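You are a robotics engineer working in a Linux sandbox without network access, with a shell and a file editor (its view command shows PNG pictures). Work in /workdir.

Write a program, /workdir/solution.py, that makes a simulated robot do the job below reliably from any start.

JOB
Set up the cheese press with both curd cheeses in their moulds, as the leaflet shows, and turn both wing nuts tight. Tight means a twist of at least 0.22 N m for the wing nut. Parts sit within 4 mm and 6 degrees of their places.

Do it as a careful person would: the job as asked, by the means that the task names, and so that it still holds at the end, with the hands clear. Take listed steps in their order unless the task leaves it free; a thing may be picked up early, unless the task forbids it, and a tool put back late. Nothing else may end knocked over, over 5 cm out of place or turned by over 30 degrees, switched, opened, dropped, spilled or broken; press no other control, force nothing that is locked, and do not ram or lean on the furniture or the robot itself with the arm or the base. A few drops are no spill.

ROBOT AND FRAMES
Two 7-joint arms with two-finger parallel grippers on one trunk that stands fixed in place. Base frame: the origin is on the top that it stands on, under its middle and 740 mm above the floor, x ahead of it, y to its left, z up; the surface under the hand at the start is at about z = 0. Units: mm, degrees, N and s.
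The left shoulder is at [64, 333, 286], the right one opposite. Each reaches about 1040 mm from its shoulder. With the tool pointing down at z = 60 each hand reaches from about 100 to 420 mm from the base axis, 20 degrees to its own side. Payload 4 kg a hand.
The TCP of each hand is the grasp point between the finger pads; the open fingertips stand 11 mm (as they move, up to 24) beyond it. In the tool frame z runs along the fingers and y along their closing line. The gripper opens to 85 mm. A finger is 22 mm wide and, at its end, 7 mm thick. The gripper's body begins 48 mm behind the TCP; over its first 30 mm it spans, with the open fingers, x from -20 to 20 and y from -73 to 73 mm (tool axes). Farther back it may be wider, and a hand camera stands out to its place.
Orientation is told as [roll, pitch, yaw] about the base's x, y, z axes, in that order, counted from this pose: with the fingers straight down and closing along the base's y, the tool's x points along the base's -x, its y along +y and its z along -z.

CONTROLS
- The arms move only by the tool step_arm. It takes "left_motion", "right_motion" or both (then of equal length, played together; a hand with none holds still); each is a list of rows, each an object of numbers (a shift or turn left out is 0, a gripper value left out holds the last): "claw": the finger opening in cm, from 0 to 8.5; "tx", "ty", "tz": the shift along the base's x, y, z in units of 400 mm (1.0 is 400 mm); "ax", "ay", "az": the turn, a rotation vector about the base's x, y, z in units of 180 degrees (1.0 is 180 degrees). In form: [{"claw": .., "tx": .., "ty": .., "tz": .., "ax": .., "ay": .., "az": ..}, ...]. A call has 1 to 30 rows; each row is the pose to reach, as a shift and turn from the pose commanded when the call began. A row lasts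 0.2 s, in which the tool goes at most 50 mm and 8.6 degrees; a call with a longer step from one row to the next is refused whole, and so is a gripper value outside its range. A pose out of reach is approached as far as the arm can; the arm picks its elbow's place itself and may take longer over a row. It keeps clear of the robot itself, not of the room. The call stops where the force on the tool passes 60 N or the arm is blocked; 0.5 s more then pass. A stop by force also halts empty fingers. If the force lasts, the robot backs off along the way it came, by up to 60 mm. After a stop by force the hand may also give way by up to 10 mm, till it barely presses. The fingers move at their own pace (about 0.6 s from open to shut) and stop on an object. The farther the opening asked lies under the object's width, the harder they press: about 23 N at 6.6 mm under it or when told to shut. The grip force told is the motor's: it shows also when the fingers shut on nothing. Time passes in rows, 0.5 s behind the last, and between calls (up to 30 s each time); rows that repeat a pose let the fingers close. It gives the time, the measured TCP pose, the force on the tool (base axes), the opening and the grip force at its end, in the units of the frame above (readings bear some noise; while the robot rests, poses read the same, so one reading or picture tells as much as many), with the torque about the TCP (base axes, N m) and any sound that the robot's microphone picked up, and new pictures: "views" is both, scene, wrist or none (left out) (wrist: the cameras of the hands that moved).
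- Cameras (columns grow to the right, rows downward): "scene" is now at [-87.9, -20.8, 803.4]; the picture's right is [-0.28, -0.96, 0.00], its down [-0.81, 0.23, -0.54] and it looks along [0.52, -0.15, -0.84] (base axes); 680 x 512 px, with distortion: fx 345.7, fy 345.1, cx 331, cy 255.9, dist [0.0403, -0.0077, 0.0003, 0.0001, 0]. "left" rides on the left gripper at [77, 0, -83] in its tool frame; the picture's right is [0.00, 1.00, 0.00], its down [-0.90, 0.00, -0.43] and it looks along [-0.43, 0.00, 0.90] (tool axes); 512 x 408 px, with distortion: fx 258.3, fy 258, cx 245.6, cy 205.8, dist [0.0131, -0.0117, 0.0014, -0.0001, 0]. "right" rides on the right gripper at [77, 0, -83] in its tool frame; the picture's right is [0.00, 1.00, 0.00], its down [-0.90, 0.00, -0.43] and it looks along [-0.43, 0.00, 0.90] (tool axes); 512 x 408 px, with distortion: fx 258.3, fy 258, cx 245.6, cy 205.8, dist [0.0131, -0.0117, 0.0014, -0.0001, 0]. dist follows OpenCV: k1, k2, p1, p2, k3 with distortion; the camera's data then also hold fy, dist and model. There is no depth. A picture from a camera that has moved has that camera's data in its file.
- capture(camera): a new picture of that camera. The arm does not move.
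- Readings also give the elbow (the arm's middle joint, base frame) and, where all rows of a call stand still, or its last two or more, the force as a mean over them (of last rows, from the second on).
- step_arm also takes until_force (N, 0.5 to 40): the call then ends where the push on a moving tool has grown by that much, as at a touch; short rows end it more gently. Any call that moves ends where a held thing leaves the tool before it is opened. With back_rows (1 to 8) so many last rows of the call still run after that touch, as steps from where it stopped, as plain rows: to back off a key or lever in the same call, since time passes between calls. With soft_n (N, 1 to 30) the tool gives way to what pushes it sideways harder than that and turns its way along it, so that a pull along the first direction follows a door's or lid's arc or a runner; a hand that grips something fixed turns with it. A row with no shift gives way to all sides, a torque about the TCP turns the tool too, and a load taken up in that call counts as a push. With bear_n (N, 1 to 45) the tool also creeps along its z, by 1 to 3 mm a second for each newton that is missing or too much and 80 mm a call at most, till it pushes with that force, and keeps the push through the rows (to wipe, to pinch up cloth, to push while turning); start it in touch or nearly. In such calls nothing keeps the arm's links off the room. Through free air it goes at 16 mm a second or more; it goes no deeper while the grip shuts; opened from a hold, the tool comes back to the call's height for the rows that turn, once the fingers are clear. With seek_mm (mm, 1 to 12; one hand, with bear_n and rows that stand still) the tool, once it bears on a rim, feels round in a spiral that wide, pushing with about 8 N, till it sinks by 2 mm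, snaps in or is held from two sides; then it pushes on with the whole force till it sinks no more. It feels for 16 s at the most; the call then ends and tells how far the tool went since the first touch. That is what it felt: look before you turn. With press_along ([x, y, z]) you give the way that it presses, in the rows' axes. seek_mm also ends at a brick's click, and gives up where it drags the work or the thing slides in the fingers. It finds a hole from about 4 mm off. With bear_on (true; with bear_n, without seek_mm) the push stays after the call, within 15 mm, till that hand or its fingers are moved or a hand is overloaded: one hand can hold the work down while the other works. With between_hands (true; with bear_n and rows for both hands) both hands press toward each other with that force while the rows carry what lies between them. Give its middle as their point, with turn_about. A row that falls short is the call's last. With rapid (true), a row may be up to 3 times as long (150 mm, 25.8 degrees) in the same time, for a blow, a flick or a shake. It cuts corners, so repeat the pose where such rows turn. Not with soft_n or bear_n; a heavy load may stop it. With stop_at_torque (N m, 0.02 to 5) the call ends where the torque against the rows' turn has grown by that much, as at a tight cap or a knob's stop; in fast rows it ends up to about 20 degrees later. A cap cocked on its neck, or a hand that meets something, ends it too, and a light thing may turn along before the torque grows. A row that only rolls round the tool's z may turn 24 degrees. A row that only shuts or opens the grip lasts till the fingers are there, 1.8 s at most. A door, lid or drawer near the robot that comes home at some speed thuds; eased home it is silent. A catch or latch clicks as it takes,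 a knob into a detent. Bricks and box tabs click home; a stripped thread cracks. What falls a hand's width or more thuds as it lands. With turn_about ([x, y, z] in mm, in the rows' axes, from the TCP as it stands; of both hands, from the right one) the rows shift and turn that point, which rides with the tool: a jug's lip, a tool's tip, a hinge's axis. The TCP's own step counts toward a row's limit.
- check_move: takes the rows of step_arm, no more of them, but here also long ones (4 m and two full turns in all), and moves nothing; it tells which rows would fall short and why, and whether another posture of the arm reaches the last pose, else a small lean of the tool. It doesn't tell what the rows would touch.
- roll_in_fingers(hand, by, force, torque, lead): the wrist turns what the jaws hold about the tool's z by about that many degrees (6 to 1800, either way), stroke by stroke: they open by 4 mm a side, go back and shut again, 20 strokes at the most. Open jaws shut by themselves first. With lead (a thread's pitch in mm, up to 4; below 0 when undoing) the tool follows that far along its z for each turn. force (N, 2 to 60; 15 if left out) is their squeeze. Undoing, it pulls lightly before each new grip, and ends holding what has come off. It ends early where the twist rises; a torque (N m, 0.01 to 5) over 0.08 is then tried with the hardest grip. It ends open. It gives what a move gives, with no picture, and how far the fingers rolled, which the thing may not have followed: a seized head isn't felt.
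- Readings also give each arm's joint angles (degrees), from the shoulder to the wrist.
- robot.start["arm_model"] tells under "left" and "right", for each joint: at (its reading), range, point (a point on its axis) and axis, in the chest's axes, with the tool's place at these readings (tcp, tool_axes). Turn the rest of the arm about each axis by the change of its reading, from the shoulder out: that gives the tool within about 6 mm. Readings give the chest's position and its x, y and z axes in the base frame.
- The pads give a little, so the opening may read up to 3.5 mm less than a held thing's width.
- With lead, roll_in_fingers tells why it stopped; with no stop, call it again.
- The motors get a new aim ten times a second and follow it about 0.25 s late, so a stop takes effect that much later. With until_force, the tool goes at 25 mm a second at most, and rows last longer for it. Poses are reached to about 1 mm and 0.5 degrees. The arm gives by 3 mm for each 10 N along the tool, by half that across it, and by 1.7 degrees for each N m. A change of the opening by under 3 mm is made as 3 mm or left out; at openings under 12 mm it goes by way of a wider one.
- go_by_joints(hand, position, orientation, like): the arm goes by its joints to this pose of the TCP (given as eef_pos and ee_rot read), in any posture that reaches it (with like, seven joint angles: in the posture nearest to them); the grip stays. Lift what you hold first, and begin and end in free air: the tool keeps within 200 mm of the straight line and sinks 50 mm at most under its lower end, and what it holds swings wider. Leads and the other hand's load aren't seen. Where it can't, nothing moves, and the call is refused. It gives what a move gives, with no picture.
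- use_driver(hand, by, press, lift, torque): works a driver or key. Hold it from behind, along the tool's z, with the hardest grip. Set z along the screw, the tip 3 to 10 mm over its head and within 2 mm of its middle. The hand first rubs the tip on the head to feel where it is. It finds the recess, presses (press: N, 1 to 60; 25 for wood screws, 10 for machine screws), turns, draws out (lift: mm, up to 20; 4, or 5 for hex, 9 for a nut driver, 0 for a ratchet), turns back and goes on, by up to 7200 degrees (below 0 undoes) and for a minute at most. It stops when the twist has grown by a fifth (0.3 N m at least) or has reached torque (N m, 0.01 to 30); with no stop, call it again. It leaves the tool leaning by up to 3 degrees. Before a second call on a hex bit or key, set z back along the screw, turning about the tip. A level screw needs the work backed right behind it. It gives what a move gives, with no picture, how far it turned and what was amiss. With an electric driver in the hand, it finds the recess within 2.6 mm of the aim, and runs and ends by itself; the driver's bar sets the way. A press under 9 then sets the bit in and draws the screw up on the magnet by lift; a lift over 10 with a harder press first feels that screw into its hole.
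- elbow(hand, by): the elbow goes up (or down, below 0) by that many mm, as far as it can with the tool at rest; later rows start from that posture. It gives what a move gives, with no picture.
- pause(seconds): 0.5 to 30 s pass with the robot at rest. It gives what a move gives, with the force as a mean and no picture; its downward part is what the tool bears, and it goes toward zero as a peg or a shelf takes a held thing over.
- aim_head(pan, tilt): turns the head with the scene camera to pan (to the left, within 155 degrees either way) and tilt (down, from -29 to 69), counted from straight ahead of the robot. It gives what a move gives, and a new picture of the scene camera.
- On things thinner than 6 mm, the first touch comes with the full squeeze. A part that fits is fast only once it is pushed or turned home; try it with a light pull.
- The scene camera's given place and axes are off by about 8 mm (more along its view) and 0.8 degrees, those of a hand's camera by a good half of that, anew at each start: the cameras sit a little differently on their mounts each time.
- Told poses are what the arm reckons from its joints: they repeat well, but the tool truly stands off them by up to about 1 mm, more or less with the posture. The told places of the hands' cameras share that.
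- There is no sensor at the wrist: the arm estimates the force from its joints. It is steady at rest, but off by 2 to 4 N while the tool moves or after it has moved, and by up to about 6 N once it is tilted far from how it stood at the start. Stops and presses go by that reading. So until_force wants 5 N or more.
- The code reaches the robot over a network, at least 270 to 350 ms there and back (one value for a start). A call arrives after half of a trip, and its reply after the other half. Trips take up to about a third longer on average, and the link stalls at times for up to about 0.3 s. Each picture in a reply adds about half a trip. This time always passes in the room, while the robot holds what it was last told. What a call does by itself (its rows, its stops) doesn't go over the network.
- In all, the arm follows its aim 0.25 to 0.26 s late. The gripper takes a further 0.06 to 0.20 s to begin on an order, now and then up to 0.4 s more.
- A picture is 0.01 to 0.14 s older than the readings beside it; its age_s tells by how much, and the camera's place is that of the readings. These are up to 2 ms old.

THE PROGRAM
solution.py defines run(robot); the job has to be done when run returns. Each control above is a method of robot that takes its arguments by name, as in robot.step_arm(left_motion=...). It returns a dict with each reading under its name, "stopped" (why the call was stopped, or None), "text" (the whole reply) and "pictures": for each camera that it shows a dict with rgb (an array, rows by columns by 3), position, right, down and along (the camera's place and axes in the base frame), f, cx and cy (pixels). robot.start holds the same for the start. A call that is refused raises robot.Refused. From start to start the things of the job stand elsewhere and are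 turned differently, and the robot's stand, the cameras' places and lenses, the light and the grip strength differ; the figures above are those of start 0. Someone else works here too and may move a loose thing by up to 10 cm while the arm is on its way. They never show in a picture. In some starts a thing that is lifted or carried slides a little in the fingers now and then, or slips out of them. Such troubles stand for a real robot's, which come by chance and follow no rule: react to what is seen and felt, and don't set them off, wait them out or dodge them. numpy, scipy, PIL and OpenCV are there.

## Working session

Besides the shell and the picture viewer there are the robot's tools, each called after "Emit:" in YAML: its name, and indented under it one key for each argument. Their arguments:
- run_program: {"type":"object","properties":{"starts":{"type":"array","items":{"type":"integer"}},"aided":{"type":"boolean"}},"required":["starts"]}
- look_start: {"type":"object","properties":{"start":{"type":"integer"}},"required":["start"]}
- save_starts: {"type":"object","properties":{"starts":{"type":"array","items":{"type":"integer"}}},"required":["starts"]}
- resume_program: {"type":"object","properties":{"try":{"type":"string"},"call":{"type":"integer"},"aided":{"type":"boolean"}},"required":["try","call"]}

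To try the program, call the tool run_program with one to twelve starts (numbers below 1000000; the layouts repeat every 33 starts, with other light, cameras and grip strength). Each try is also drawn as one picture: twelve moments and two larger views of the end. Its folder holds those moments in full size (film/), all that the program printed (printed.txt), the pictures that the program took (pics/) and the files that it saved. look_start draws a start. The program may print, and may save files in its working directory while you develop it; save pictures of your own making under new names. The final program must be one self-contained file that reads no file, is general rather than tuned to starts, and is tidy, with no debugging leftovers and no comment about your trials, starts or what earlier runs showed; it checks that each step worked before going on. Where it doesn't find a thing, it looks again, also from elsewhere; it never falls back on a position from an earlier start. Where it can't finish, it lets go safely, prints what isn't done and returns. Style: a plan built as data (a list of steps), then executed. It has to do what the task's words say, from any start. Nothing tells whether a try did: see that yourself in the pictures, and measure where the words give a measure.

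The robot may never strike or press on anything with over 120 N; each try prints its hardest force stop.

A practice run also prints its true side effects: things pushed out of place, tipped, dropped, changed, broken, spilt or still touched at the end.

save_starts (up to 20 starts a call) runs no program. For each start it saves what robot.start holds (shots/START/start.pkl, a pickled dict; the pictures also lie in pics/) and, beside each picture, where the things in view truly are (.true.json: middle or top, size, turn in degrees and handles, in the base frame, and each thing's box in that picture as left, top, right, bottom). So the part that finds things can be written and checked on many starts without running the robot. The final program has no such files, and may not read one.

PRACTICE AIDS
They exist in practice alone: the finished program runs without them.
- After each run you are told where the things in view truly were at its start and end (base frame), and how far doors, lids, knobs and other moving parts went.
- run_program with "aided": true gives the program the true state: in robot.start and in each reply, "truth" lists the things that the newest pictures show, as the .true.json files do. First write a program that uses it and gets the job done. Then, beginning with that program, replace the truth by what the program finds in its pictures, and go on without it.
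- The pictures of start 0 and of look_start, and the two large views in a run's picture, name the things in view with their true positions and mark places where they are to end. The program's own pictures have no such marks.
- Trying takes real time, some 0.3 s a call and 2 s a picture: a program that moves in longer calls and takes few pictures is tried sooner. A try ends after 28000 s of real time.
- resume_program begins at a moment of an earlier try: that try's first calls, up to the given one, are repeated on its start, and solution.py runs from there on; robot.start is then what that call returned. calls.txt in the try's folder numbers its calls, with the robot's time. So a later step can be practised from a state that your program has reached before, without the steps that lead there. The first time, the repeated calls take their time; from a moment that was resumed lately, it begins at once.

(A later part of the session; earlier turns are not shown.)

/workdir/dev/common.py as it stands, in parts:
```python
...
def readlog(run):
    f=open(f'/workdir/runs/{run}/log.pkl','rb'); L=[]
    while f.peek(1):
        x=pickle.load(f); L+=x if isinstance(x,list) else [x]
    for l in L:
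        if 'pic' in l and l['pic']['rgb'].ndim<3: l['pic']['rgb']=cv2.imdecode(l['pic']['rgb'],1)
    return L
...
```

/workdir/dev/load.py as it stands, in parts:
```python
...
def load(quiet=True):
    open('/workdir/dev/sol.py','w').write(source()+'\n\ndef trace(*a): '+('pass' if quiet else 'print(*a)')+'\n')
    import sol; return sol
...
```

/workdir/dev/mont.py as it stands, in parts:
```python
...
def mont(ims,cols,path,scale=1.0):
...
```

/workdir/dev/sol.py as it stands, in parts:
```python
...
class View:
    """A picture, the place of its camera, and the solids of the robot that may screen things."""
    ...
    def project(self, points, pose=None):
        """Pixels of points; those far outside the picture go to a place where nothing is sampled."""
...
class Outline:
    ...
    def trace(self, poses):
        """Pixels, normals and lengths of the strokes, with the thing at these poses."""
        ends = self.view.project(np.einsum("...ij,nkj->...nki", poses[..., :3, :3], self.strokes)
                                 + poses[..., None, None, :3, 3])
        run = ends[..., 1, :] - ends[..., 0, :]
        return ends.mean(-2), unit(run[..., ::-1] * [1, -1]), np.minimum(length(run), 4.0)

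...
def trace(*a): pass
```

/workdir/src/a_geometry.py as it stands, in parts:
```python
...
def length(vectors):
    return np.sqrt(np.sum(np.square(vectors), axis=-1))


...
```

```bash
cd /workdir/runs; cat 013_start1/trace.txt | grep -v "candidate\|^[0-9]* picture" | cut -c1-190 | head -330
```

```text
0 STEP find the press call 0
0 STEP measure the camera of the left hand call 1
30 calibrated left [ 0.51 -7.02  0.99 -0.45  0.33  0.07] [0.75 0.82 0.81 0.83]
30   sight cheese 0.73 [ 1.31 -2.97 -6.4 ] 0.38
30 STEP measure the camera of the right hand call 10
83 calibrated right [ 2.94  8.21  1.98 -0.16  0.14  0.35] [0.82 0.83 0.81 0.83]
83   sight mould 0.79 [ 2.95 -0.49  0.04] 0.00
83   sight wing nut 0.77 [ 1.87  0.3  -0.01] 0.00
83   sight board 0.79 [-0.91 -1.   -0.  ] 0.00
83 STEP look for the parts call 19
83 explore right 58.81 454.83 ['follower']
90   sight red bar 0.84 [ 2.05 -2.09  0.01] 0.00
90   sight red bar 0.84 [ 2.36 -2.02 -0.03] 0.00
90 explore right 34.85 373.51 ['follower']
97 explore right 34.70 364.29 ['follower']
103   sight mould 0.80 [ 2.51 -1.77  0.  ] 0.00
103 STEP set the tray in its place call 25
103 FETCH tray 0 left 3.04 [409.04 256.49   0.03] 0.00 False
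118   sight tray 0.84 [0.22 3.02 0.25] 0.00
118   sight follower 0.63 [ 0.3  -0.8   0.01] 0.00
118   sight tray 0.84 [0.02 0.05 0.1 ] 0.00
118   sight wing nut 0.67 [ 0.37 -0.62  0.01] 0.00
118   sight spring 0.13 [ 9.45 -0.24 -0.  ] 0.00
118   sight mould 0.71 [-3.25 -0.09  0.04] 0.00
118   sight spring 0.11 [-1.04 -5.29  0.  ] 0.00
122   sight tray 0.78 [ 0.07 -0.28 -0.23] 0.00
124   lower None -0.44 [0.  1.2 1.8]
126   closed 2.90 16.30
128   truly held [  0.89 -42.33  20.74] 1
128   held tray [0.77 0.72] [ 0.56  0.37  0.52 -0.9   0.2   0.14]
135   truly held [  0.2  -42.53  21.05] 0
135   held tray [0.73 0.68] [ 0.03  0.1   0.07 -0.23  0.09  0.04]
135   press 0.88 0.52 [-0.97  0.44  0.26  0.01  0.    0.29]
139   truly held [  0.42 -42.53  21.7 ] 0
139   held tray [0.75 0.7 ] [-0.01  0.04 -0.01  0.01 -0.03 -0.05]
139   press 0.85 0.28 [-0.17 -0.05  0.45  0.    0.   -0.01]
141   truly held [  0.69 -43.27  20.91] 0
141   held tray [0.74 0.69] [-0.05 -0.25  0.08  0.19 -0.24  0.17]
147   lower stopped in row 17 (left hand): the force on the tool changed 0.25 [1.  1.6 2.2]
152   seated tray 0.77 0.36 [ 0.21  0.04  0.28  0.12  0.14 -0.33]
154 STEP set the first mould in its place call 47
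154 FETCH mould -1 left 1.14 [565.63 225.84   0.08] 0.00 False
157   sight mould 0.79 [ 0.22  0.16 -0.06] 0.00
157   sight mould 0.79 [ 0.   -0.02 -0.04] 0.00
160   sight mould 0.67 [ 0.08 -0.02 -0.06] 0.00
162   lower None -0.38 [1.4 1.4 0.1]
165   closed 60.10 20.00
167   truly held [-0.07 -0.26 27.76] 0
167   held mould [0.61 0.56] [ 0.21 -0.05  0.27  0.   -0.05  0.  ]
172   truly held [ 0.13 -0.24 28.34] 0
172   held mould [0.57 0.52] [-0.17  0.26  0.14 -0.25 -0.15  0.  ]
172   press 0.86 0.69 [-0.27 -0.44 -0.31  0.    0.   -0.04]
175   truly held [-0.54 -0.12 28.3 ] 0
175   held mould [0.59 0.54] [-0.07 -0.06  0.08  0.21  0.2  -0.  ]
175   press 0.85 0.62 [ 0.44  0.19  0.19  0.    0.   -0.02]
178   truly held [-0.32  0.18 27.9 ] 0
178   held mould [0.59 0.54] [-0.12  0.13  0.03 -0.12 -0.36 -0.  ]
183   lower None -0.21 [-0.4  3.   6.6]
188   seated mould 0.79 0.08 [ 0.58 -0.2   0.22 -0.03 -0.07 -0.  ]
190 STEP set the second mould in its place call 68
190 FETCH mould 1 right 2.76 [227.07 335.71  -0.  ] 0.00 False
206   sight mould 0.84 [-0.19 -0.35  0.24] 0.00
206   sight follower 0.69 [ 1.   -0.71 -0.01] 0.00
206   sight mould 0.84 [0.04 0.03 0.13] 0.00
208   sight mould 0.75 [ 0.26 -0.03  0.06] 0.00
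211   lower None -0.60 [ 0.3  0.9 -0.5]
213   closed 59.50 20.20
216   truly held [-2.9  -1.25 28.01] 0
216   held mould [0.52 0.48] [-2.16  0.09  0.67 -0.15 -0.34 -0.  ]
221   truly held [-3.44 -0.27 28.71] 1
221   held mould [0.64 0.59] [ 0.31 -0.17 -0.08  0.15  0.57 -0.  ]
221   press 0.90 0.59 [ 1.44 -0.32 -0.06  0.   -0.   -0.24]
225   truly held [-3.09  0.38 27.67] 0
225   held mould [0.63 0.58] [ 0.16  0.05 -0.12 -0.06  0.11  0.  ]
225   press 0.85 0.62 [ 0.03 -0.04  0.14  0.01 -0.    0.02]
227   truly held [-3.2   0.1  28.58] 0
227   held mould [0.66 0.61] [-0.12 -0.18  0.08  0.18 -0.11 -0.  ]
232   lower stopped in row 17 (right hand): the force on the tool change 0.46 [-1.4 -1.6  0.1]
238   seated mould 0.81 0.11 [ 0.28 -1.09  0.33  0.1  -0.13  0.  ]
240 STEP set the first cheese in its place call 90
240 FETCH cheese -1 right 2.86 [ 541.78 -198.55    0.15] 0.00 False
244   sight cheese 0.80 [ 2.14 -0.5   1.53] 1.23
244   sight cheese 0.80 [ 0.03 -0.07  0.16] 1.25
244   sight cheese 0.69 [-1.36 -0.42 -1.43] 1.13
244   sight board 0.70 [0.54 0.55 0.01] 0.00
247   sight cheese 0.01 [ 3.17 -2.84 -0.02] 1.19
247 TROUBLE set the first cheese in its place the cheese is not where it was
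254 FETCH cheese -1 right 3.45 [ 397.64 -278.6     8.39] 0.00 False
258   sight cheese 0.77 [ 3.51 -0.56  3.83] 0.82
258   sight cheese 0.78 [ 0.   -0.14  0.52] 0.90
258   sight board 0.79 [ 0.98 -1.75 -0.04] 0.00
261   sight cheese 0.66 [-0.2   0.4  -2.29] 0.79
264   lower None -0.18 [ 0.2  0.9 -0.9]
266   closed 50.40 4.10
268   truly held [-1.76  1.56 25.37] 0
268   held cheese [0.67 0.62] [-1.3  -0.2   0.99  0.07 -0.67  0.  ]
274   truly held [-2.79 -0.04 25.19] 1
274   held cheese [0.62 0.57] [-0.08  0.13  0.05 -0.17 -0.1  -0.  ]
274   press 0.83 0.80 [-0.3  -0.11 -0.12 -0.   -0.   -0.04]
276   truly held [-2.02  0.73 25.21] 1
276   held cheese [0.6  0.55] [-0.01 -0.03  0.    0.02  0.01 -0.  ]
276   press 0.81 0.57 [-0.2   0.4   0.02 -0.    0.   -0.04]
279   truly held [-2.14 -0.48 25.91] 1
279   held cheese [0.67 0.62] [ 0.15 -0.   -0.12 -0.03  0.18 -0.  ]
284   lower None -0.13 [-1.9 -0.7 -0.8]
289   seated cheese 0.87 0.89 [ 2.01  1.51 -0.49 -0.03 -0.03  0.  ]
291 STEP set the second cheese in its place call 118
291 FETCH cheese 1 right 2.82 [ 541.14 -262.1    -0.03] 0.00 False
296   sight cheese 0.85 [-0.14  0.1   2.  ] 0.56
296   sight board 0.76 [-0.7   1.37 -0.02] 0.00
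296   sight cheese 0.85 [ 0.09 -0.01  0.22] 0.50
298   sight cheese 0.75 [-0.01  0.56 -1.79] 0.25
301   lower None -0.07 [-1.3 -0.5 -1. ]
303   closed 50.40 3.70
305   truly held [-2.28 -0.06 25.06] 0
305   held cheese [0.6  0.55] [-0.74  0.05  0.77 -0.14  0.24  0.  ]
309 TEXT 128 heard: thud
309 TROUBLE set the second cheese in its place the right arm was stopped: stopped (right hand): the held thing left the tool; the commanded pose is now the measured one
313 explore right 85.01 145.17 ['cheese']
315 FETCH cheese 1 right 2.81 [ 545.96 -175.83    6.44] 0.00 False
318   sight cheese 0.77 [ 4.13 -6.26 -5.49] 0.35
318   sight board 0.74 [ 2.12 -1.96  0.04] 0.00
318   sight spring 0.16 [-0.47  0.96 -0.  ] 0.00
318   sight cheese 0.77 [ 0.03 -0.07  0.09] 0.39
321   sight cheese 0.62 [ 0.2   0.64 -0.31] 0.81
324   lower None -0.59 [-0.5  0.3 -0.9]
326   closed 49.90 2.80
328   truly held [-1.58  1.37 25.15] 0
328   held cheese [0.57 0.52] [-1.02  0.1   0.85 -0.38  0.1   0.  ]
332   truly held [-1.91  0.54 24.74] 0
332   held cheese [0.65 0.6 ] [ 0.02  0.09  0.09 -0.15  0.1   0.  ]
332   press 0.79 0.67 [ 0.26 -0.2  -0.07  0.   -0.    0.07]
335   truly held [-1.04  0.6  24.73] 0
335   held cheese [0.64 0.59] [ 0.15 -0.01 -0.12 -0.06  0.1   0.  ]
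335   press 0.87 0.64 [-0.18 -0.05  0.03  0.01 -0.    0.03]
337   truly held [-1.46  0.84 24.4 ] 1
337   held cheese [0.65 0.6 ] [ 0.04 -0.04 -0.07  0.01  0.    0.  ]
343   lower None -0.58 [-2.   2.1 -1.6]
348   seated cheese 0.69 0.87 [ 0.31 -0.45 -0.06  0.    0.02 -0.  ]
350 STEP set the first follower in its place call 154
350 FETCH follower -1 right 2.14 [306.41 240.42  -0.02] 0.00 False
355   sight follower 0.72 [ 0.21  0.66 -0.02] 0.00
355   sight follower 0.72 [-0.03 -0.01 -0.02] 0.00
355   sight wing nut 0.65 [-1.23 -1.02  0.01] 0.00
358   sight follower 0.64 [ 0.2  -0.1   0.09] 0.00
361   lower None -0.59 [-0.3  0.1  0.1]
363   closed 27.60 19.70
365   truly held [-1.42  0.08 25.53] 0
365   held follower [0.6  0.58] [-1.34 -0.21  1.07  0.26 -1.16  0.  ]
370   truly held [-1.83 -0.25 25.46] 1
370   held follower [0.55 0.52] [-0.09  0.01  0.14 -0.03 -0.26 -0.  ]
370   press 0.76 0.87 [-0.03 -0.08 -0.01 -0.   -0.   -0.09]
373   truly held [-2.19 -0.28 25.42] 1
373   held follower [0.51 0.47] [-0.43 -0.16  0.25  0.32 -0.57  0.  ]
373   press 0.77 0.65 [ 0.06  0.06  0.24 -0.   -0.   -0.02]
375   truly held [-1.6   0.18 25.7 ] 2
375   held follower [0.52 0.47] [-0.11 -0.    0.19  0.1  -0.03  0.  ]
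380   lower None -0.72 [-0.9  0.5  1.8]
386   seated follower 0.81 0.71 [ 0.06  0.01 -0.62  0.08 -0.06 -0.  ]
388 STEP set the second follower in its place call 176
388 FETCH follower 1 left 3.50 [354.11 479.24   0.  ] 0.00 False
398   sight follower 0.68 [-2.59  0.6  -0.06] 0.00
398   sight follower 0.68 [ 0.02 -0.01 -0.06] 0.00
401   sight follower 0.58 [ 0.12 -0.29 -0.03] 0.00
404   lower None -0.13 [-0.3  1.9  1.8]
406   closed 28.10 20.00
408   truly held [-0.46 -0.23 25.78] 0
408   held follower [0.58 0.54] [-1.92  0.15  2.26  0.04 -1.9  -0.  ]
413   truly held [-0.16 -0.24 25.71] 2
413   held follower [0.39 0.43] [ 0.57 -0.35  2.2  -0.03  8.37 -0.  ]
413   press 0.73 0.77 [-0.96  0.25 -0.27 -0.    0.    0.32]
416   truly held [-0.03 -0.56 25.72] 6
416   held follower [0.45 0.4 ] [ 0.21  0.13  0.11 -0.24  0.64  0.  ]
416   press 0.78 0.59 [-0.3  -0.1  -0.16 -0.    0.    0.07]
419   truly held [-0.42 -0.05 25.74] 7
419   held follower [0.41 0.37] [ 0.35  0.36 -0.78 -0.37 -0.18  0.  ]
425   lower None -1.16 [-1.8  1.3  3.4]
430   seated follower 0.77 0.66 [ 0.31  0.88 -0.76  0.12 -0.08 -0.  ]
432 STEP set the wooden bar in its place call 197
432 FETCH wooden bar 0 left 1.73 [233.18 -41.09   0.  ] 0.00 False
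438   sight wooden bar 0.90 [ 0.85 -0.59 -0.05] 0.00
438   sight wooden bar 0.90 [ 0.   -0.   -0.03] 0.00
438   sight wing nut 0.65 [ 0.11 -0.22 -0.01] 0.00
441   sight wooden bar 0.86 [-0.17 -0.26 -0.08] 0.00
444   lower None -0.46 [1.  2.  1.4]
446   closed 34.10 21.60
448   truly held [-14.51  -0.37  17.75] 0
448   held wooden bar [0.73 0.68] [ 0.47  0.17  1.38  0.02 -0.28 -0.36]
452   truly held [-14.84   0.2   18.55] 0
452   held wooden bar [0.76 0.71] [ 0.04  0.05 -0.07  0.03  0.07  0.  ]
452   press 0.72 0.46 [-0.49  0.01 -0.17 -0.    0.   -0.05]
454   truly held [-15.07   0.29  18.83] 0
454   held wooden bar [0.72 0.68] [0.09 0.01 0.11 0.06 0.19 0.03]
462   lower None -0.26 [-1.2  1.4  5.5]
469   seated wooden bar 0.64 0.83 [ 0.38  0.57 -0.08  0.19 -0.31 -0.07]
470 STEP set the first spring in its place call 215
470 FETCH spring -1 right 3.20 [ 431.48 -418.98    0.01] 0.00 False
482   sight spring 0.75 [-0.64 -2.4  -0.  ] 0.00
482   sight board 0.85 [ 0.1   0.43 -0.13] 0.00
482   sight red bar 0.84 [-0.33 -0.3  -0.02] 0.00
482   sight red bar 0.84 [-0.45 -0.27 -0.01] 0.00
482   sight spring 0.75 [-0.    0.01 -0.01] 0.00
485   sight spring 0.58 [0.15 0.23 0.01] 0.00
488   lower None 0.02 [ 0.3  0.5 -1.1]
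490   closed 20.00 20.30
492   truly held [-1.88  1.19 22.22] 0
492   held spring [0.54 0.5 ] [-1.03 -0.16 -0.01 -0.22 -1.55 -0.  ]
497   truly held [-2.23 -0.36 22.47] 1
497   held spring [0.58 0.57] [-0.26  0.11  0.43  0.05  1.22  0.  ]
497   press 0.81 0.67 [ 1.25 -0.07  0.35 -0.   -0.   -0.26]
499   truly held [-2.44 -1.07 23.09] 0
499   held spring [0.68 0.63] [-0.11  0.04  0.23  0.14  0.13 -0.  ]
504   lower stopped in row 17 (right hand): the force on the tool change 24.34 [ 0.1  2.8 -1.3]
507   lower None -1.46 [-0.9  1.3  1.1]
513   seated spring 0.63 0.63 [ 1.62 -0.51 -0.17  0.03  0.04  0.  ]
515 STEP set the second spring in its place call 235
515 FETCH spring 1 right 2.30 [ 458.73 -517.19    0.01] 0.00 False
520   sight spring 0.81 [ 0.75 -0.07 -0.02] 0.00
520   sight spring 0.81 [ 0.01  0.01 -0.01] 0.00
520   sight spring 0.01 [ 9.01 -2.01 -0.  ] 0.00
523   sight spring 0.65 [ 0.54  0.26 -0.  ] 0.00
525   lower None -0.05 [-1.   2.  -0.5]
528   closed 20.80 20.70
530   truly held [-2.6  -1.53 21.96] 0
530   held spring [0.58 0.56] [-0.93  0.01 -0.39  0.08 -1.5   0.  ]
535   truly held [-0.92 -0.75 22.65] 2
535   held spring [0.5  0.45] [-0.05 -0.04  0.49  0.17 -1.13  0.  ]
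535   press 0.84 0.37 [ 1.09  0.31  0.16 -0.    0.   -0.06]
537   truly held [-0.33 -0.32 22.75] 3
537   held spring [0.5  0.48] [-0.26 -0.03  0.06  0.08 -0.64  0.  ]
543   lower None -1.80 [-0.1  2.1  1. ]
549   seated spring 0.39 0.57 [ 0.64 -0.36  0.18  0.03 -0.    0.  ]
551 STEP set the red bar in its place call 253
551 FETCH red bar 0 right 1.84 [ 595.21 -387.77   -0.04] 0.00 False
553   sight red bar 0.91 [0.07 1.05 0.05] 0.00
553   sight red bar 0.91 [0.09 1.05 0.06] 0.00
553   sight red bar 0.91 [-0.   -0.01  0.04] 0.00
556   sight red bar 0.89 [-0.03 -0.13  0.05] 0.00
559   lower None -0.38 [-1.1  1.4  0.5]
561   closed 28.10 20.90
563   truly held [-14.21  -1.05  20.25] 0
563   held red bar [0.8  0.76] [-0.58  0.02  0.78 -0.01  0.13  0.09]
568   truly held [-14.96  -0.89  19.92] 0
568   held red bar [0.77 0.72] [-0.06 -0.05 -0.32  0.01 -0.06  0.  ]
568   press 0.71 0.27 [-0.51 -0.48  0.01  0.   -0.    0.1 ]
571   truly held [-14.97  -1.53  20.28] 0
571   held red bar [0.8  0.75] [ 0.57 -0.02 -0.29 -0.   -0.09  0.02]
577   lower stopped in row 21 (right hand): the force on the tool change 0.59 [-0.9  0.7 -0.6]
582   seated red bar 0.60 0.67 [ 0.3   0.27  1.2   0.08 -0.02 -0.08]
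584 STEP set the first wing nut in its place call 272
584 FETCH wing nut -1 right 2.03 [352.03  53.43  -0.01] 0.00 False
590   sight wing nut 0.70 [ 1.05  0.84 -0.  ] 0.00
590   sight wing nut 0.70 [-0.    0.01 -0.  ] 0.00
593   sight wing nut 0.70 [ 0.02 -0.22 -0.01] 0.00
596   lower None -0.17 [-1.4  0.8  0.3]
598   closed 17.90 20.80
600   truly held [-2.59 -0.22 17.79] 0
600   held wing nut [0.56 0.5 ] [-0.81 -0.09 -0.64 -0.05  0.17 -0.37]
605   truly held [-2.26  0.06 17.13] 0
605   held wing nut [0.7  0.66] [-0.21  0.01  0.6  -0.05  0.29  0.11]
605   press 0.89 0.40 [-0.23 -0.03 -0.23  0.    0.    0.03]
606   truly held [-3.21 -0.55 18.08] 0
606   held wing nut [0.7  0.66] [-0.15  0.01  0.29 -0.06  0.2  -0.01]
610   lower stopped in row 11 (right hand): the force on the tool change 7.26 [-0.4  1.   0.1]
612   lower stopped in row 8 (right hand): the force on the tool changed 7.26 [-0.1  1.1  0. ]
614 TROUBLE set the first wing nut in its place the wing nut jams 7 mm over its seat
617   truly held [-3.29 -0.32 17.32] 1
617   held wing nut [0.72 0.67] [-0.11  0.01  0.16 -0.04  0.18  0.07]
617   press 0.88 0.40 [ 0.1  -0.02  0.14 -0.    0.   -0.01]
619   truly held [-2.28 -0.48 17.52] 1
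619   held wing nut [0.71 0.66] [-0.05  0.01  0.11 -0.11  0.15 -0.05]
622   lower stopped in row 11 (right hand): the force on the tool change 6.90 [-0.5  0.7 -1.1]
625   lower stopped in row 9 (right hand): the force on the tool changed 6.50 [ 0.4  1.9 -1.9]
626 TROUBLE set the first wing nut in its place the wing nut jams 6 mm over its seat
629   truly held [-2.53  0.04 17.48] 4
629   held wing nut [0.71 0.68] [ 0.03  0.04 -0.22  0.11 -0.11 -0.26]
629   press 0.89 0.40 [-0.03 -0.14 -0.04 -0.    0.   -0.03]
631   truly held [-2.27  0.09 17.64] 4
631   held wing nut [0.7  0.67] [-0.01 -0.04 -0.01 -0.03 -0.1  -0.2 ]
636   lower stopped in row 18 (right hand): the force on the tool change -0.57 [-0.1 -0.1 -0.5]
641   seated wing nut 0.59 0.28 [-0.3  -0.03 -0.09 -0.07 -0.05  0.21]
643 STEP set the second wing nut in its place call 307
643 FETCH wing nut 1 left 2.63 [549.65 360.33   0.01] 0.00 False
655   sight wing nut 0.61 [-0.59 -0.35  0.01] 0.00
655   sight wing nut 0.61 [ 0.01 -0.02  0.01] 0.00
657   sight wing nut 0.62 [0.27 0.24 0.01] 0.00
660   lower None -0.60 [1.1 0.  1.8]
662   closed 17.90 20.30
664   truly held [ 0.23 -0.24 17.86] 0
664   held wing nut [0.65 0.61] [ 0.58  0.13  0.13  0.12 -0.03  0.46]
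668   truly held [ 0.63 -0.55 17.79] 0
668   held wing nut [0.61 0.56] [-0.08  0.33 -0.23  0.31 -0.08  0.05]
668   press 0.84 0.48 [-1.35  1.02 -0.25  0.   -0.    0.22]
670   truly held [ 0.52 -0.43 17.4 ] 0
670   held wing nut [0.62 0.59] [ 0.16 -0.07 -0.17  0.23 -0.04  0.1 ]
675   lower stopped in row 18 (left hand): the force on the tool changed 0.93 [0.3 1.5 1. ]
680   seated wing nut 0.61 0.31 [-0.1   0.02 -0.05 -0.03  0.01  0.5 ]
682 STEP turn the first wing nut tight call 326
693   press 0.83 0.53 [ 0.02 -0.73 -0.04 -0.    0.    0.1 ]
693 TIGHTEN -1 left 1.86 [ 27.73  27.86   0.    85.4   -0.01  66.73 -57.7 ] 0.65 [ 0.6   0.02  0.    0.   -0.   79.79]
705   turn None 180.00 0.05 17.90 178.65 [-1.3  2.9  4.5] [-46.9 111.8]
716   turn None 180.00 -0.07 16.90 176.65 [-1.5  3.2  4.8] [-45.8 111.9]
727   turn None 180.00 0.07 16.90 175.85 [-0.4  2.8  1.2] [-45.  112.6]
738   turn None 180.00 0.06 16.90 175.45 [0.7 2.3 1.5] [-45.7 111.9]
749   turn None 180.00 -0.07 16.90 174.65 [-1.1  3.8  2.1] [-44.9 112.6]
760   turn None 180.00 0.05 16.90 174.25 [0.6 5.  2.7] [-45.5 112.3]
771   turn None 180.00 -0.03 16.40 173.65 [1.7 4.3 0.3] [-44.7 112.5]
783   turn None 180.00 -0.04 16.40 172.95 [-0.2  5.1  2. ] [-45.5 112.2]
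794   turn None 180.00 0.06 16.90 171.95 [-1.5  5.1  1.1] [-44.7 112.3]
805   turn None 180.00 -0.01 16.40 172.05 [0.5 3.6 2.5] [-44.3 112.7]
816   turn None 180.00 -0.02 16.40 171.55 [-1.1  2.8  0.6] [-45.1 111.9]
827   turn None 180.00 0.05 16.90 171.85 [1.4 1.5 1.7] [-44.6 112.4]
838   turn None 180.00 -0.03 16.90 172.05 [3.  2.6 2.1] [-44.1 112.6]
849   turn None 180.00 0.09 16.90 171.65 [1.5 2.2 0.5] [-44.9 112.1]
860   turn None 180.00 0.07 16.90 171.65 [-0.2  3.6  2.9] [-44.4 112.4]
871   turn stopped in row 15 (left hand): the torque grew by the amount 98.16 0.47 17.70 172.35 [0.4 0.9 2.1] [-23.1  43.2]
875 STEP turn the second wing nut tight call 365
881   press 0.76 0.44 [ 0.25  0.1  -0.22 -0.    0.   -0.08]
881 TIGHTEN 1 left 1.57 [ 43.93  47.06   0.    50.02  -0.01  82.91 -58.9 ] 0.62 [-1.27 -0.08  0.   -0.    0.   91.14]
893   turn None 180.00 0.18 17.90 177.16 [ 0.  -0.2  4.6] [-39.5 119.4]
904   turn None 180.00 -0.18 16.90 176.36 [-0.4 -0.3  4.9] [-28.6 123.4]
915   turn None 180.00 -0.12 16.90 176.06 [ 4.2 -2.7  2.7] [-23.3 126.5]
925   turn stopped in row 9 (left hand): the torque grew by the amount  48.23 0.10 16.90 176.56 [0.7 0.7 1.4] [7.5 7.4]
926   turn None 50.73 0.14 17.20 176.46 [0.7 0.  1.4] [7.  9.5]
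927   turn None 53.23 0.18 17.20 176.46 [ 1.3 -0.2  2.3] [ 6.4 11.8]
928   turn None 55.73 0.16 17.20 176.46 [1.1 0.4 2.2] [ 5.8 14.1]
929   turn None 58.23 0.21 17.20 176.46 [1.4 0.2 1.3] [ 5.1 16.5]
930   turn None 60.73 0.23 17.20 176.46 [1.4 0.7 0.9] [ 4.6 18.6]
931   turn None 63.23 0.19 17.20 176.46 [ 1.  -0.3  1.5] [ 4.  20.7]
932   turn None 65.73 0.38 17.20 176.46 [-0.2 -0.1  1.6] [ 3.4 22.9]
```

View /workdir/runs/013_start1/film.png

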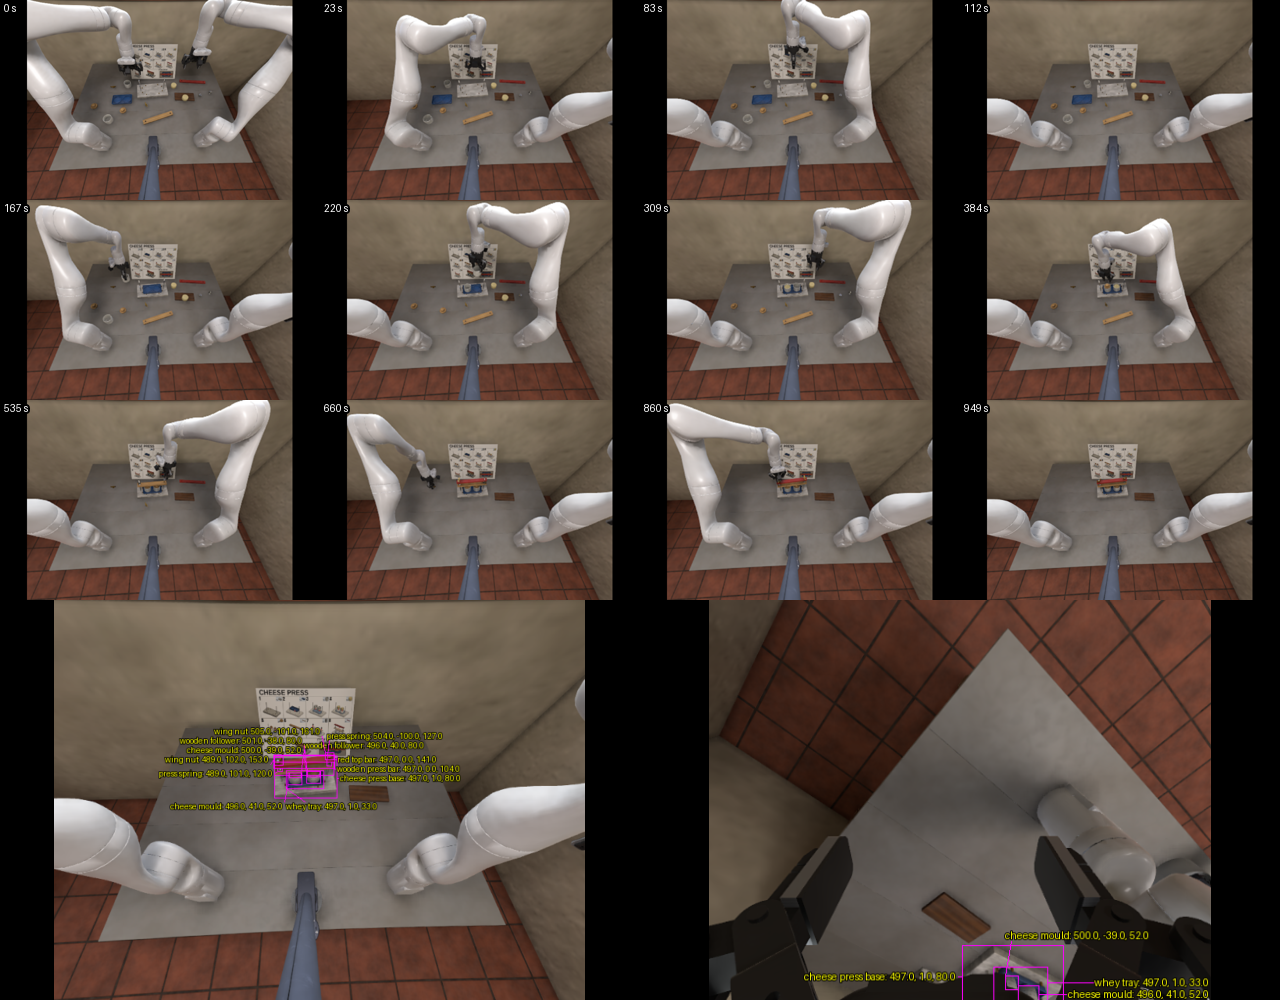

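```bash
cd /workdir/runs; tail -12 013_start1/trace.txt | cut -c1-170; echo ------; grep -v "candidate\|^[0-9]* picture\|truly held" 013_start0/trace.txt | cut -c1-170 | awk '/first cheese in its place call/{p=1} /first follower in its place call/{p=0} p'
```

```text
927   turn None 53.23 0.18 17.20 176.46 [ 1.3 -0.2  2.3] [ 6.4 11.8]
928   turn None 55.73 0.16 17.20 176.46 [1.1 0.4 2.2] [ 5.8 14.1]
929   turn None 58.23 0.21 17.20 176.46 [1.4 0.2 1.3] [ 5.1 16.5]
930   turn None 60.73 0.23 17.20 176.46 [1.4 0.7 0.9] [ 4.6 18.6]
931   turn None 63.23 0.19 17.20 176.46 [ 1.  -0.3  1.5] [ 4.  20.7]
932   turn None 65.73 0.38 17.20 176.46 [-0.2 -0.1  1.6] [ 3.4 22.9]
933   turn None 68.23 0.27 17.20 176.46 [-1.2 -0.2  1.9] [ 2.8 25.2]
934   turn None 70.73 0.28 17.70 176.46 [ 3.4 -1.2  1.1] [ 2.3 27.1]
935   turn None 73.23 0.41 17.90 176.46 [ 1.6 -0.9  0.2] [ 1.6 29.5]
936   turn stopped in row 2 (left hand): the torque grew by the amount  76.19 0.42 17.20 176.26 [1.5 0.2 0.6] [ 0.6 32.5]
937   turn None 78.69 0.47 17.70 176.16 [1.4 0.1 0.7] [ 0.  34.8]
942 STEP stand clear call 392
------
236 STEP set the first cheese in its place call 92
236 FETCH cheese -1 right 4.57 [ 634.99 -583.21    7.18] 0.00 False
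250   sight cheese 0.83 [ 2.1  -2.06  0.79] 18.16
250   sight cheese 0.83 [ 0.01 -0.04  0.53] 18.55
250   sight spring 0.88 [-1.94 -2.33 -0.01] 0.00
252   sight cheese 0.30 [-0.55  0.72  0.19] 17.50
252 TROUBLE set the first cheese in its place the cheese is not where it was
258 FETCH cheese -1 right 4.03 [ 296.58 -581.25    7.88] 0.00 False
262   sight cheese 0.80 [ 1.25 -3.89  3.46] 2.50
262   sight board 0.76 [-0.92  2.11 -0.08] 0.00
262   sight spring 0.47 [ 0.45 -0.43 -0.01] 0.00
262   sight cheese 0.80 [-0.33  0.38  0.62] 3.42
264   sight cheese 0.48 [-0.99  3.16  0.59] 5.48
267   lower None -0.35 [ 0.5  1.6 -1.2]
270   closed 49.60 3.00
271 TROUBLE set the first cheese in its place the right arm was stopped: stopped in row 3 (right hand): the held thing left the tool; the commanded pose is now the measur
276 explore right 86.18 144.00 ['cheese']
278 FETCH cheese -1 right 3.99 [ 637.13 -582.18    6.25] 0.00 False
284   sight cheese 0.84 [-4.5  -2.52  3.17] 16.10
284   sight spring 0.88 [-0.1  -0.1   0.01] 0.00
284   sight cheese 0.84 [-0.18  0.64  0.75] 15.44
286   sight cheese 0.27 [2.4  0.84 0.35] 16.65
286 TROUBLE set the first cheese in its place the cheese is not where it was
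292 FETCH cheese -1 right 4.24 [ 296.2  -582.37   10.79] 0.00 False
297   sight cheese 0.75 [-2.09  0.29  0.46] 3.92
297   sight spring 0.62 [-0.3   0.42 -0.01] 0.00
297   sight cheese 0.77 [1.05 0.51 0.68] 3.64
299   sight cheese 0.00 [ 3.02 -3.14 -0.02] 3.64
299 TROUBLE set the first cheese in its place the cheese is not where it was
305 explore right 86.39 143.88 ['cheese']
307 FETCH cheese -1 right 3.98 [ 632.55 -585.96    6.92] 0.00 False
312   sight cheese 0.68 [ 1.96  4.25 -0.9 ] 16.77
312   sight cheese 0.68 [-0.5  -0.92 -0.6 ] 15.46
315   sight cheese 0.53 [ 0.34  2.77 -0.93] 15.28
317   lower None 0.11 [ 2.3 -1.8 -1.9]
319   closed 50.00 3.60
322   held cheese [0.27 0.35] [-1.44 -1.41  5.55  0.34  9.16  0.02]
330   held cheese [0.46 0.56] [ 0.33  0.36 -0.52  0.61  7.28  0.04]
330   press 0.83 0.73 [-1.    0.19 -0.43 -0.   -0.    0.38]
332   held cheese [0.63 0.59] [-0.01 -0.75  0.3   2.93 -1.92 -0.  ]
332   press 0.75 0.69 [-0.53 -0.15 -0.05  0.   -0.   -0.04]
334   held cheese [0.71 0.66] [ 0.11 -0.39 -0.04  0.86  0.   -0.  ]
340   lower None 0.04 [ 0.9 -0.7 -2.7]
344   seated cheese 0.85 0.93 [ 1.51 -1.32 -0.44  0.08  0.12 -0.  ]
346 STEP set the second cheese in its place call 149
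346 FETCH cheese 1 right 6.19 [ 374.06 -605.72    7.26] 15.00 False
355   sight cheese 0.87 [-2.43  0.88  1.28] 17.57
355   sight spring 0.59 [-0.09 -0.41  0.  ] 0.00
355   sight red bar 0.84 [-0.61 -0.98 -0.02] 0.00
355   sight cheese 0.87 [-0.32  0.23  0.87] 17.70
357   sight cheese 0.58 [ 0.84  1.84 -0.31] 18.65
360   lower None 0.39 [ 1.3 -0.4 -1.5]
362   closed 48.90 0.00
362 TROUBLE set the second cheese in its place the fingers missed the cheese
368 explore right 85.12 145.07 ['cheese']
370 FETCH cheese 1 right 5.55 [ 374.59 -605.74    7.08] 15.00 False
374   sight cheese 0.86 [-2.74  1.88  1.47] 17.36
374   sight spring 0.68 [ 0.02  0.28 -0.01] 0.00
374   sight cheese 0.87 [-0.42  0.38  1.66] 18.23
377   sight cheese 0.59 [-0.87  2.57 -0.9 ] 17.88
379   lower None -0.01 [ 0.7 -0.3 -0.4]
381   closed 48.90 0.10
381 TROUBLE set the second cheese in its place the fingers missed the cheese
387 explore right 84.94 145.07 ['cheese']
389 FETCH cheese 1 right 5.09 [ 369.61 -599.77   10.32] 15.00 False
393   sight cheese 0.90 [-0.1  -1.01  0.69] 4.95
393   sight board 0.83 [-0.15  0.05 -0.04] 0.00
393   sight spring 0.50 [-0.3   0.04 -0.  ] 0.00
393   sight cheese 0.90 [-1.   -0.39  0.21] 5.48
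395   sight cheese 0.70 [ 2.74  2.98 -1.24] 5.82
398   lower None -0.38 [ 0.9  0.4 -2.3]
400   closed 48.40 0.10
400 TROUBLE set the second cheese in its place the fingers missed the cheese
406 explore right 85.71 145.09 ['cheese']
408 FETCH cheese 1 right 5.08 [ 370.25 -607.61    7.29] 15.00 False
412   sight cheese 0.81 [-0.89  1.92 -0.22] 17.97
412   sight spring 0.47 [ 0.37  0.53 -0.  ] 0.00
412   sight cheese 0.80 [-0.09 -0.04 -0.01] 17.88
414   sight cheese 0.64 [-0.47  3.88 -0.93] 16.59
417   lower None -0.08 [ 1.1  0.5 -1.6]
419   closed 50.40 3.70
421   held cheese [0.4  0.44] [-1.23  1.2   5.69 -0.16 10.23 -0.01]
428   held cheese [0.56 0.64] [ 0.43 -0.1   0.61 -1.44  6.68 -0.1 ]
433   lower None -0.43 [0.6 0.  1.7]
437 TROUBLE set the second cheese in its place the cheese cannot be brought to its seat
442 FETCH cheese 1 left 4.02 [250.54 -88.91   0.  ] 0.00 False
458   sight cheese 0.80 [-0.04 -0.14  0.67] 0.16
458   sight cheese 0.80 [ 0.03 -0.02  0.08] 0.18
460   sight cheese 0.60 [-0.33  0.18 -1.12] 0.40
463   lower None 0.07 [ 1.3 -0.8  0.3]
465   closed 50.80 4.50
467   held cheese [0.66 0.61] [-0.84  0.38  0.19  0.   -0.31 -0.  ]
471   held cheese [0.62 0.57] [ 0.04 -0.01  0.11  0.02  0.13 -0.  ]
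471   press 0.82 0.79 [ 0.93 -0.39  0.11 -0.   -0.   -0.18]
474   held cheese [0.67 0.62] [-0.08  0.    0.06  0.01 -0.06 -0.  ]
474   press 0.81 0.55 [-0.24 -0.01  0.    0.    0.   -0.  ]
476   held cheese [0.69 0.64] [-0.01 -0.05  0.01  0.09 -0.02 -0.  ]
481   lower None -0.36 [ 0.5 -1.2  0.2]
486   seated cheese 0.89 0.71 [-1.49 -1.89 -0.63  0.02 -0.18 -0.  ]
```

```bash
cd /workdir/runs; grep -v "^[0-9]* picture\|truly held" 013_start0/trace.txt | cut -c1-150 | awk '/second wing nut in its place call/{p=1} p' | head -40; echo; grep -v "^[0-9]* picture\|truly held\|candidate" 013_start2/trace.txt | cut -c1-170 | head -50
```

```text
746 STEP set the second wing nut in its place call 356
746 explore right 83.31 142.00 ['wing nut']
749 explore right 16.03 37.38 ['wing nut']
753 explore right 9.64 25.75 ['wing nut']
755 explore right 9.01 24.24 ['wing nut']
757 explore right 8.94 23.92 ['wing nut']
759 explore right 8.92 23.82 ['wing nut']
761 explore right 8.92 23.77 ['wing nut']
763 explore right 8.92 23.74 ['wing nut']
765 explore right 8.92 23.72 ['wing nut']
767 explore right 8.92 23.71 ['wing nut']
769 explore right 8.92 23.70 ['wing nut']
771 explore right 8.92 23.69 ['wing nut']
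774 TROUBLE set the second wing nut in its place no wing nut is to be found
778 explore right 8.87 23.69 ['wing nut']
780 explore right 8.92 23.68 ['wing nut']
782 explore right 8.92 23.68 ['wing nut']
784 explore right 8.92 23.67 ['wing nut']
786 explore right 8.92 23.67 ['wing nut']
788 explore right 8.92 23.67 ['wing nut']
790 explore right 8.92 23.66 ['wing nut']
792 explore right 8.92 23.66 ['wing nut']
794 explore right 8.92 23.66 ['wing nut']
796 explore right 8.92 23.66 ['wing nut']
798 explore right 8.92 23.66 ['wing nut']
800 explore right 8.92 23.65 ['wing nut']
802 TROUBLE set the second wing nut in its place no wing nut is to be found
807 explore right 8.87 23.65 ['wing nut']
808 explore right 8.91 23.65 ['wing nut']
810 explore right 8.91 23.65 ['wing nut']
812 explore right 8.91 23.65 ['wing nut']
814 explore right 8.91 23.65 ['wing nut']
817 explore right 8.91 23.65 ['wing nut']
819 explore right 8.91 23.65 ['wing nut']
821 explore right 8.91 23.65 ['wing nut']
823 explore right 8.91 23.65 ['wing nut']
825 explore right 8.91 23.64 ['wing nut']
827 explore right 8.91 23.64 ['wing nut']
829 explore right 8.91 23.64 ['wing nut']
831 TROUBLE set the second wing nut in its place no wing nut is to be found

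0 STEP find the press call 0
0 STEP measure the camera of the left hand call 1
34 calibrated left [-0.13  3.86 -0.26 -0.3   0.09  0.21] [0.8  0.86 0.83 0.87]
34   sight cheese 0.77 [-4.11  1.29  1.42] 18.78
34 STEP measure the camera of the right hand call 11
89 calibrated right [ 5.42  2.36 -4.86 -0.71  0.    0.27] [0.83 0.84 0.83 0.84]
89   sight cheese 0.64 [ 1.04 -1.32  0.07] 0.65
89   sight mould 0.76 [ 0.51  1.32 -0.02] 0.00
89   sight board 0.73 [ 1.93 -1.78 -0.03] 0.00
89 STEP look for the parts call 21
89 explore right 54.82 433.79 ['red bar' 'follower' 'spring']
103   sight wooden bar 0.83 [ 1.82 -1.75 -0.03] 0.00
103 explore right 34.94 369.10 ['follower' 'spring']
118   sight leaflet 0.68 [-14.36  -6.93  -0.02] 0.00
118 explore right 41.87 364.46 ['follower' 'spring']
121 explore right 41.95 363.79 ['follower' 'spring']
124 explore right 41.92 363.64 ['follower' 'spring']
127 explore right 41.91 363.60 ['follower' 'spring']
129 STEP set the tray in its place call 33
129 FETCH tray 0 left 3.45 [635.16 291.53   0.03] 0.00 False
129 TROUBLE set the tray in its place the right arm has no clear way
135 FETCH tray 0 left 3.45 [635.16 291.53   0.03] 0.00 False
135 TROUBLE set the tray in its place the right arm has no clear way
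140 FETCH tray 0 left 3.45 [635.16 291.53   0.03] 0.00 False
140 TROUBLE set the tray in its place the right arm has no clear way
143 TEXT 40 right hand out of reach, approached as far as the arm can: row 3 (row 3: joint 6 at its end (1 is at the shoulder); short by 5.0 mm and 0.0 degrees)
145 FETCH tray 0 left 3.45 [635.16 291.53   0.03] 0.00 False
145 TROUBLE set the tray in its place the right arm has no clear way
149 FETCH tray 0 left 3.45 [635.16 291.53   0.03] 0.00 False
149 TROUBLE set the tray in its place the right arm has no clear way
152 FETCH tray 0 left 3.45 [635.16 291.53   0.03] 0.00 False
152 TROUBLE set the tray in its place the right arm has no clear way
156 FETCH tray 0 left 3.45 [635.16 291.53   0.03] 0.00 False
156 TROUBLE set the tray in its place the right arm has no clear way
156 STEP stand clear call 48
156 TROUBLE stand clear the right arm has no clear way
160 TROUBLE stand clear the right arm has no clear way
164 TROUBLE stand clear the right arm has no clear way
167 TROUBLE stand clear the right arm has no clear way
170 TROUBLE stand clear the right arm has no clear way
173 TROUBLE stand clear the right arm has no clear way
177 TROUBLE stand clear the right arm has no clear way
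```

```bash
cd /workdir/dev; cat > c1.py <<'E'
import sys; from common import *; import load; S=load.load(); from mont import mont
np.set_printoptions(precision=2,suppress=True,linewidth=200)
L=readlog('013_start0')
import re
tr=open('/workdir/runs/013_start0/trace.txt').read().splitlines()
ims=[]
for i,l in enumerate(L):
    t=l['readings']['time']
    if 249<t<265 or 354<t<358 or 392<t<396:
        v=S.View(l['pic'],l['mounts'][l['hand']])
        for th in l['truth']:
            if th['name']=='curd cheese' and S.length(np.array(th['centre'])-v.eye)<260:
                print(i,t,{k:x for k,x in th.items() if k not in('name',)})
                p=v.project(np.array(th['centre'],float)); x,y=p.astype(int)
                im=l['pic']['rgb'][max(0,y-70):y+70,max(0,x-70):x+70]
                ims.append(cv2.resize(im,(420,420),interpolation=cv2.INTER_CUBIC))
mont(ims,4,'/workdir/v/c1.png')
E
python3 c1.py; cat mont.py
```

```text
33 249.7 {'centre': [634.0, -581.0, 17.0], 'size': [51.0, 51.0, 34.0], 'yaw': -65.0, 'tilt': 0, 'foot_top_z': [0.0, 34.0]}
34 252.0 {'centre': [634.0, -581.0, 17.0], 'size': [51.0, 51.0, 34.0], 'yaw': -65.0, 'tilt': 0, 'foot_top_z': [0.0, 34.0]}
35 261.9 {'centre': [297.0, -584.0, 23.0], 'size': [51.0, 51.0, 34.0], 'yaw': -82.0, 'tilt': 16, 'foot_top_z': [-2.0, 48.0]}
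36 264.5 {'centre': [297.0, -584.0, 23.0], 'size': [51.0, 51.0, 34.0], 'yaw': -82.0, 'tilt': 16, 'foot_top_z': [-2.0, 48.0]}
50 354.9 {'centre': [370.0, -601.0, 17.0], 'size': [51.0, 51.0, 34.0], 'yaw': 123.0, 'tilt': 0, 'foot_top_z': [0.0, 34.0]}
51 357.4 {'centre': [370.0, -601.0, 17.0], 'size': [51.0, 51.0, 34.0], 'yaw': 123.0, 'tilt': 0, 'foot_top_z': [0.0, 34.0]}
56 392.9 {'centre': [370.0, -601.0, 17.0], 'size': [51.0, 51.0, 34.0], 'yaw': 123.0, 'tilt': 0, 'foot_top_z': [0.0, 34.0]}
57 395.4 {'centre': [370.0, -601.0, 17.0], 'size': [51.0, 51.0, 34.0], 'yaw': 123.0, 'tilt': 0, 'foot_top_z': [0.0, 34.0]}
import cv2,numpy as np
def mont(ims,cols,path,scale=1.0):
    ims=[cv2.resize(i,None,fx=scale,fy=scale,interpolation=cv2.INTER_CUBIC if scale>=1 else cv2.INTER_AREA) if scale!=1 else i for i in ims]
    h=max(i.shape[0] for i in ims); w=max(i.shape[1] for i in ims)
    rows=(len(ims)+cols-1)//cols
    out=np.zeros((rows*h,cols*w,3),np.uint8)
    for k,i in enumerate(ims):
        out[k//cols*h:k//cols*h+i.shape[0],k%cols*w:k%cols*w+i.shape[1]]=i
    cv2.imwrite(path,out[:,:,::-1])
```

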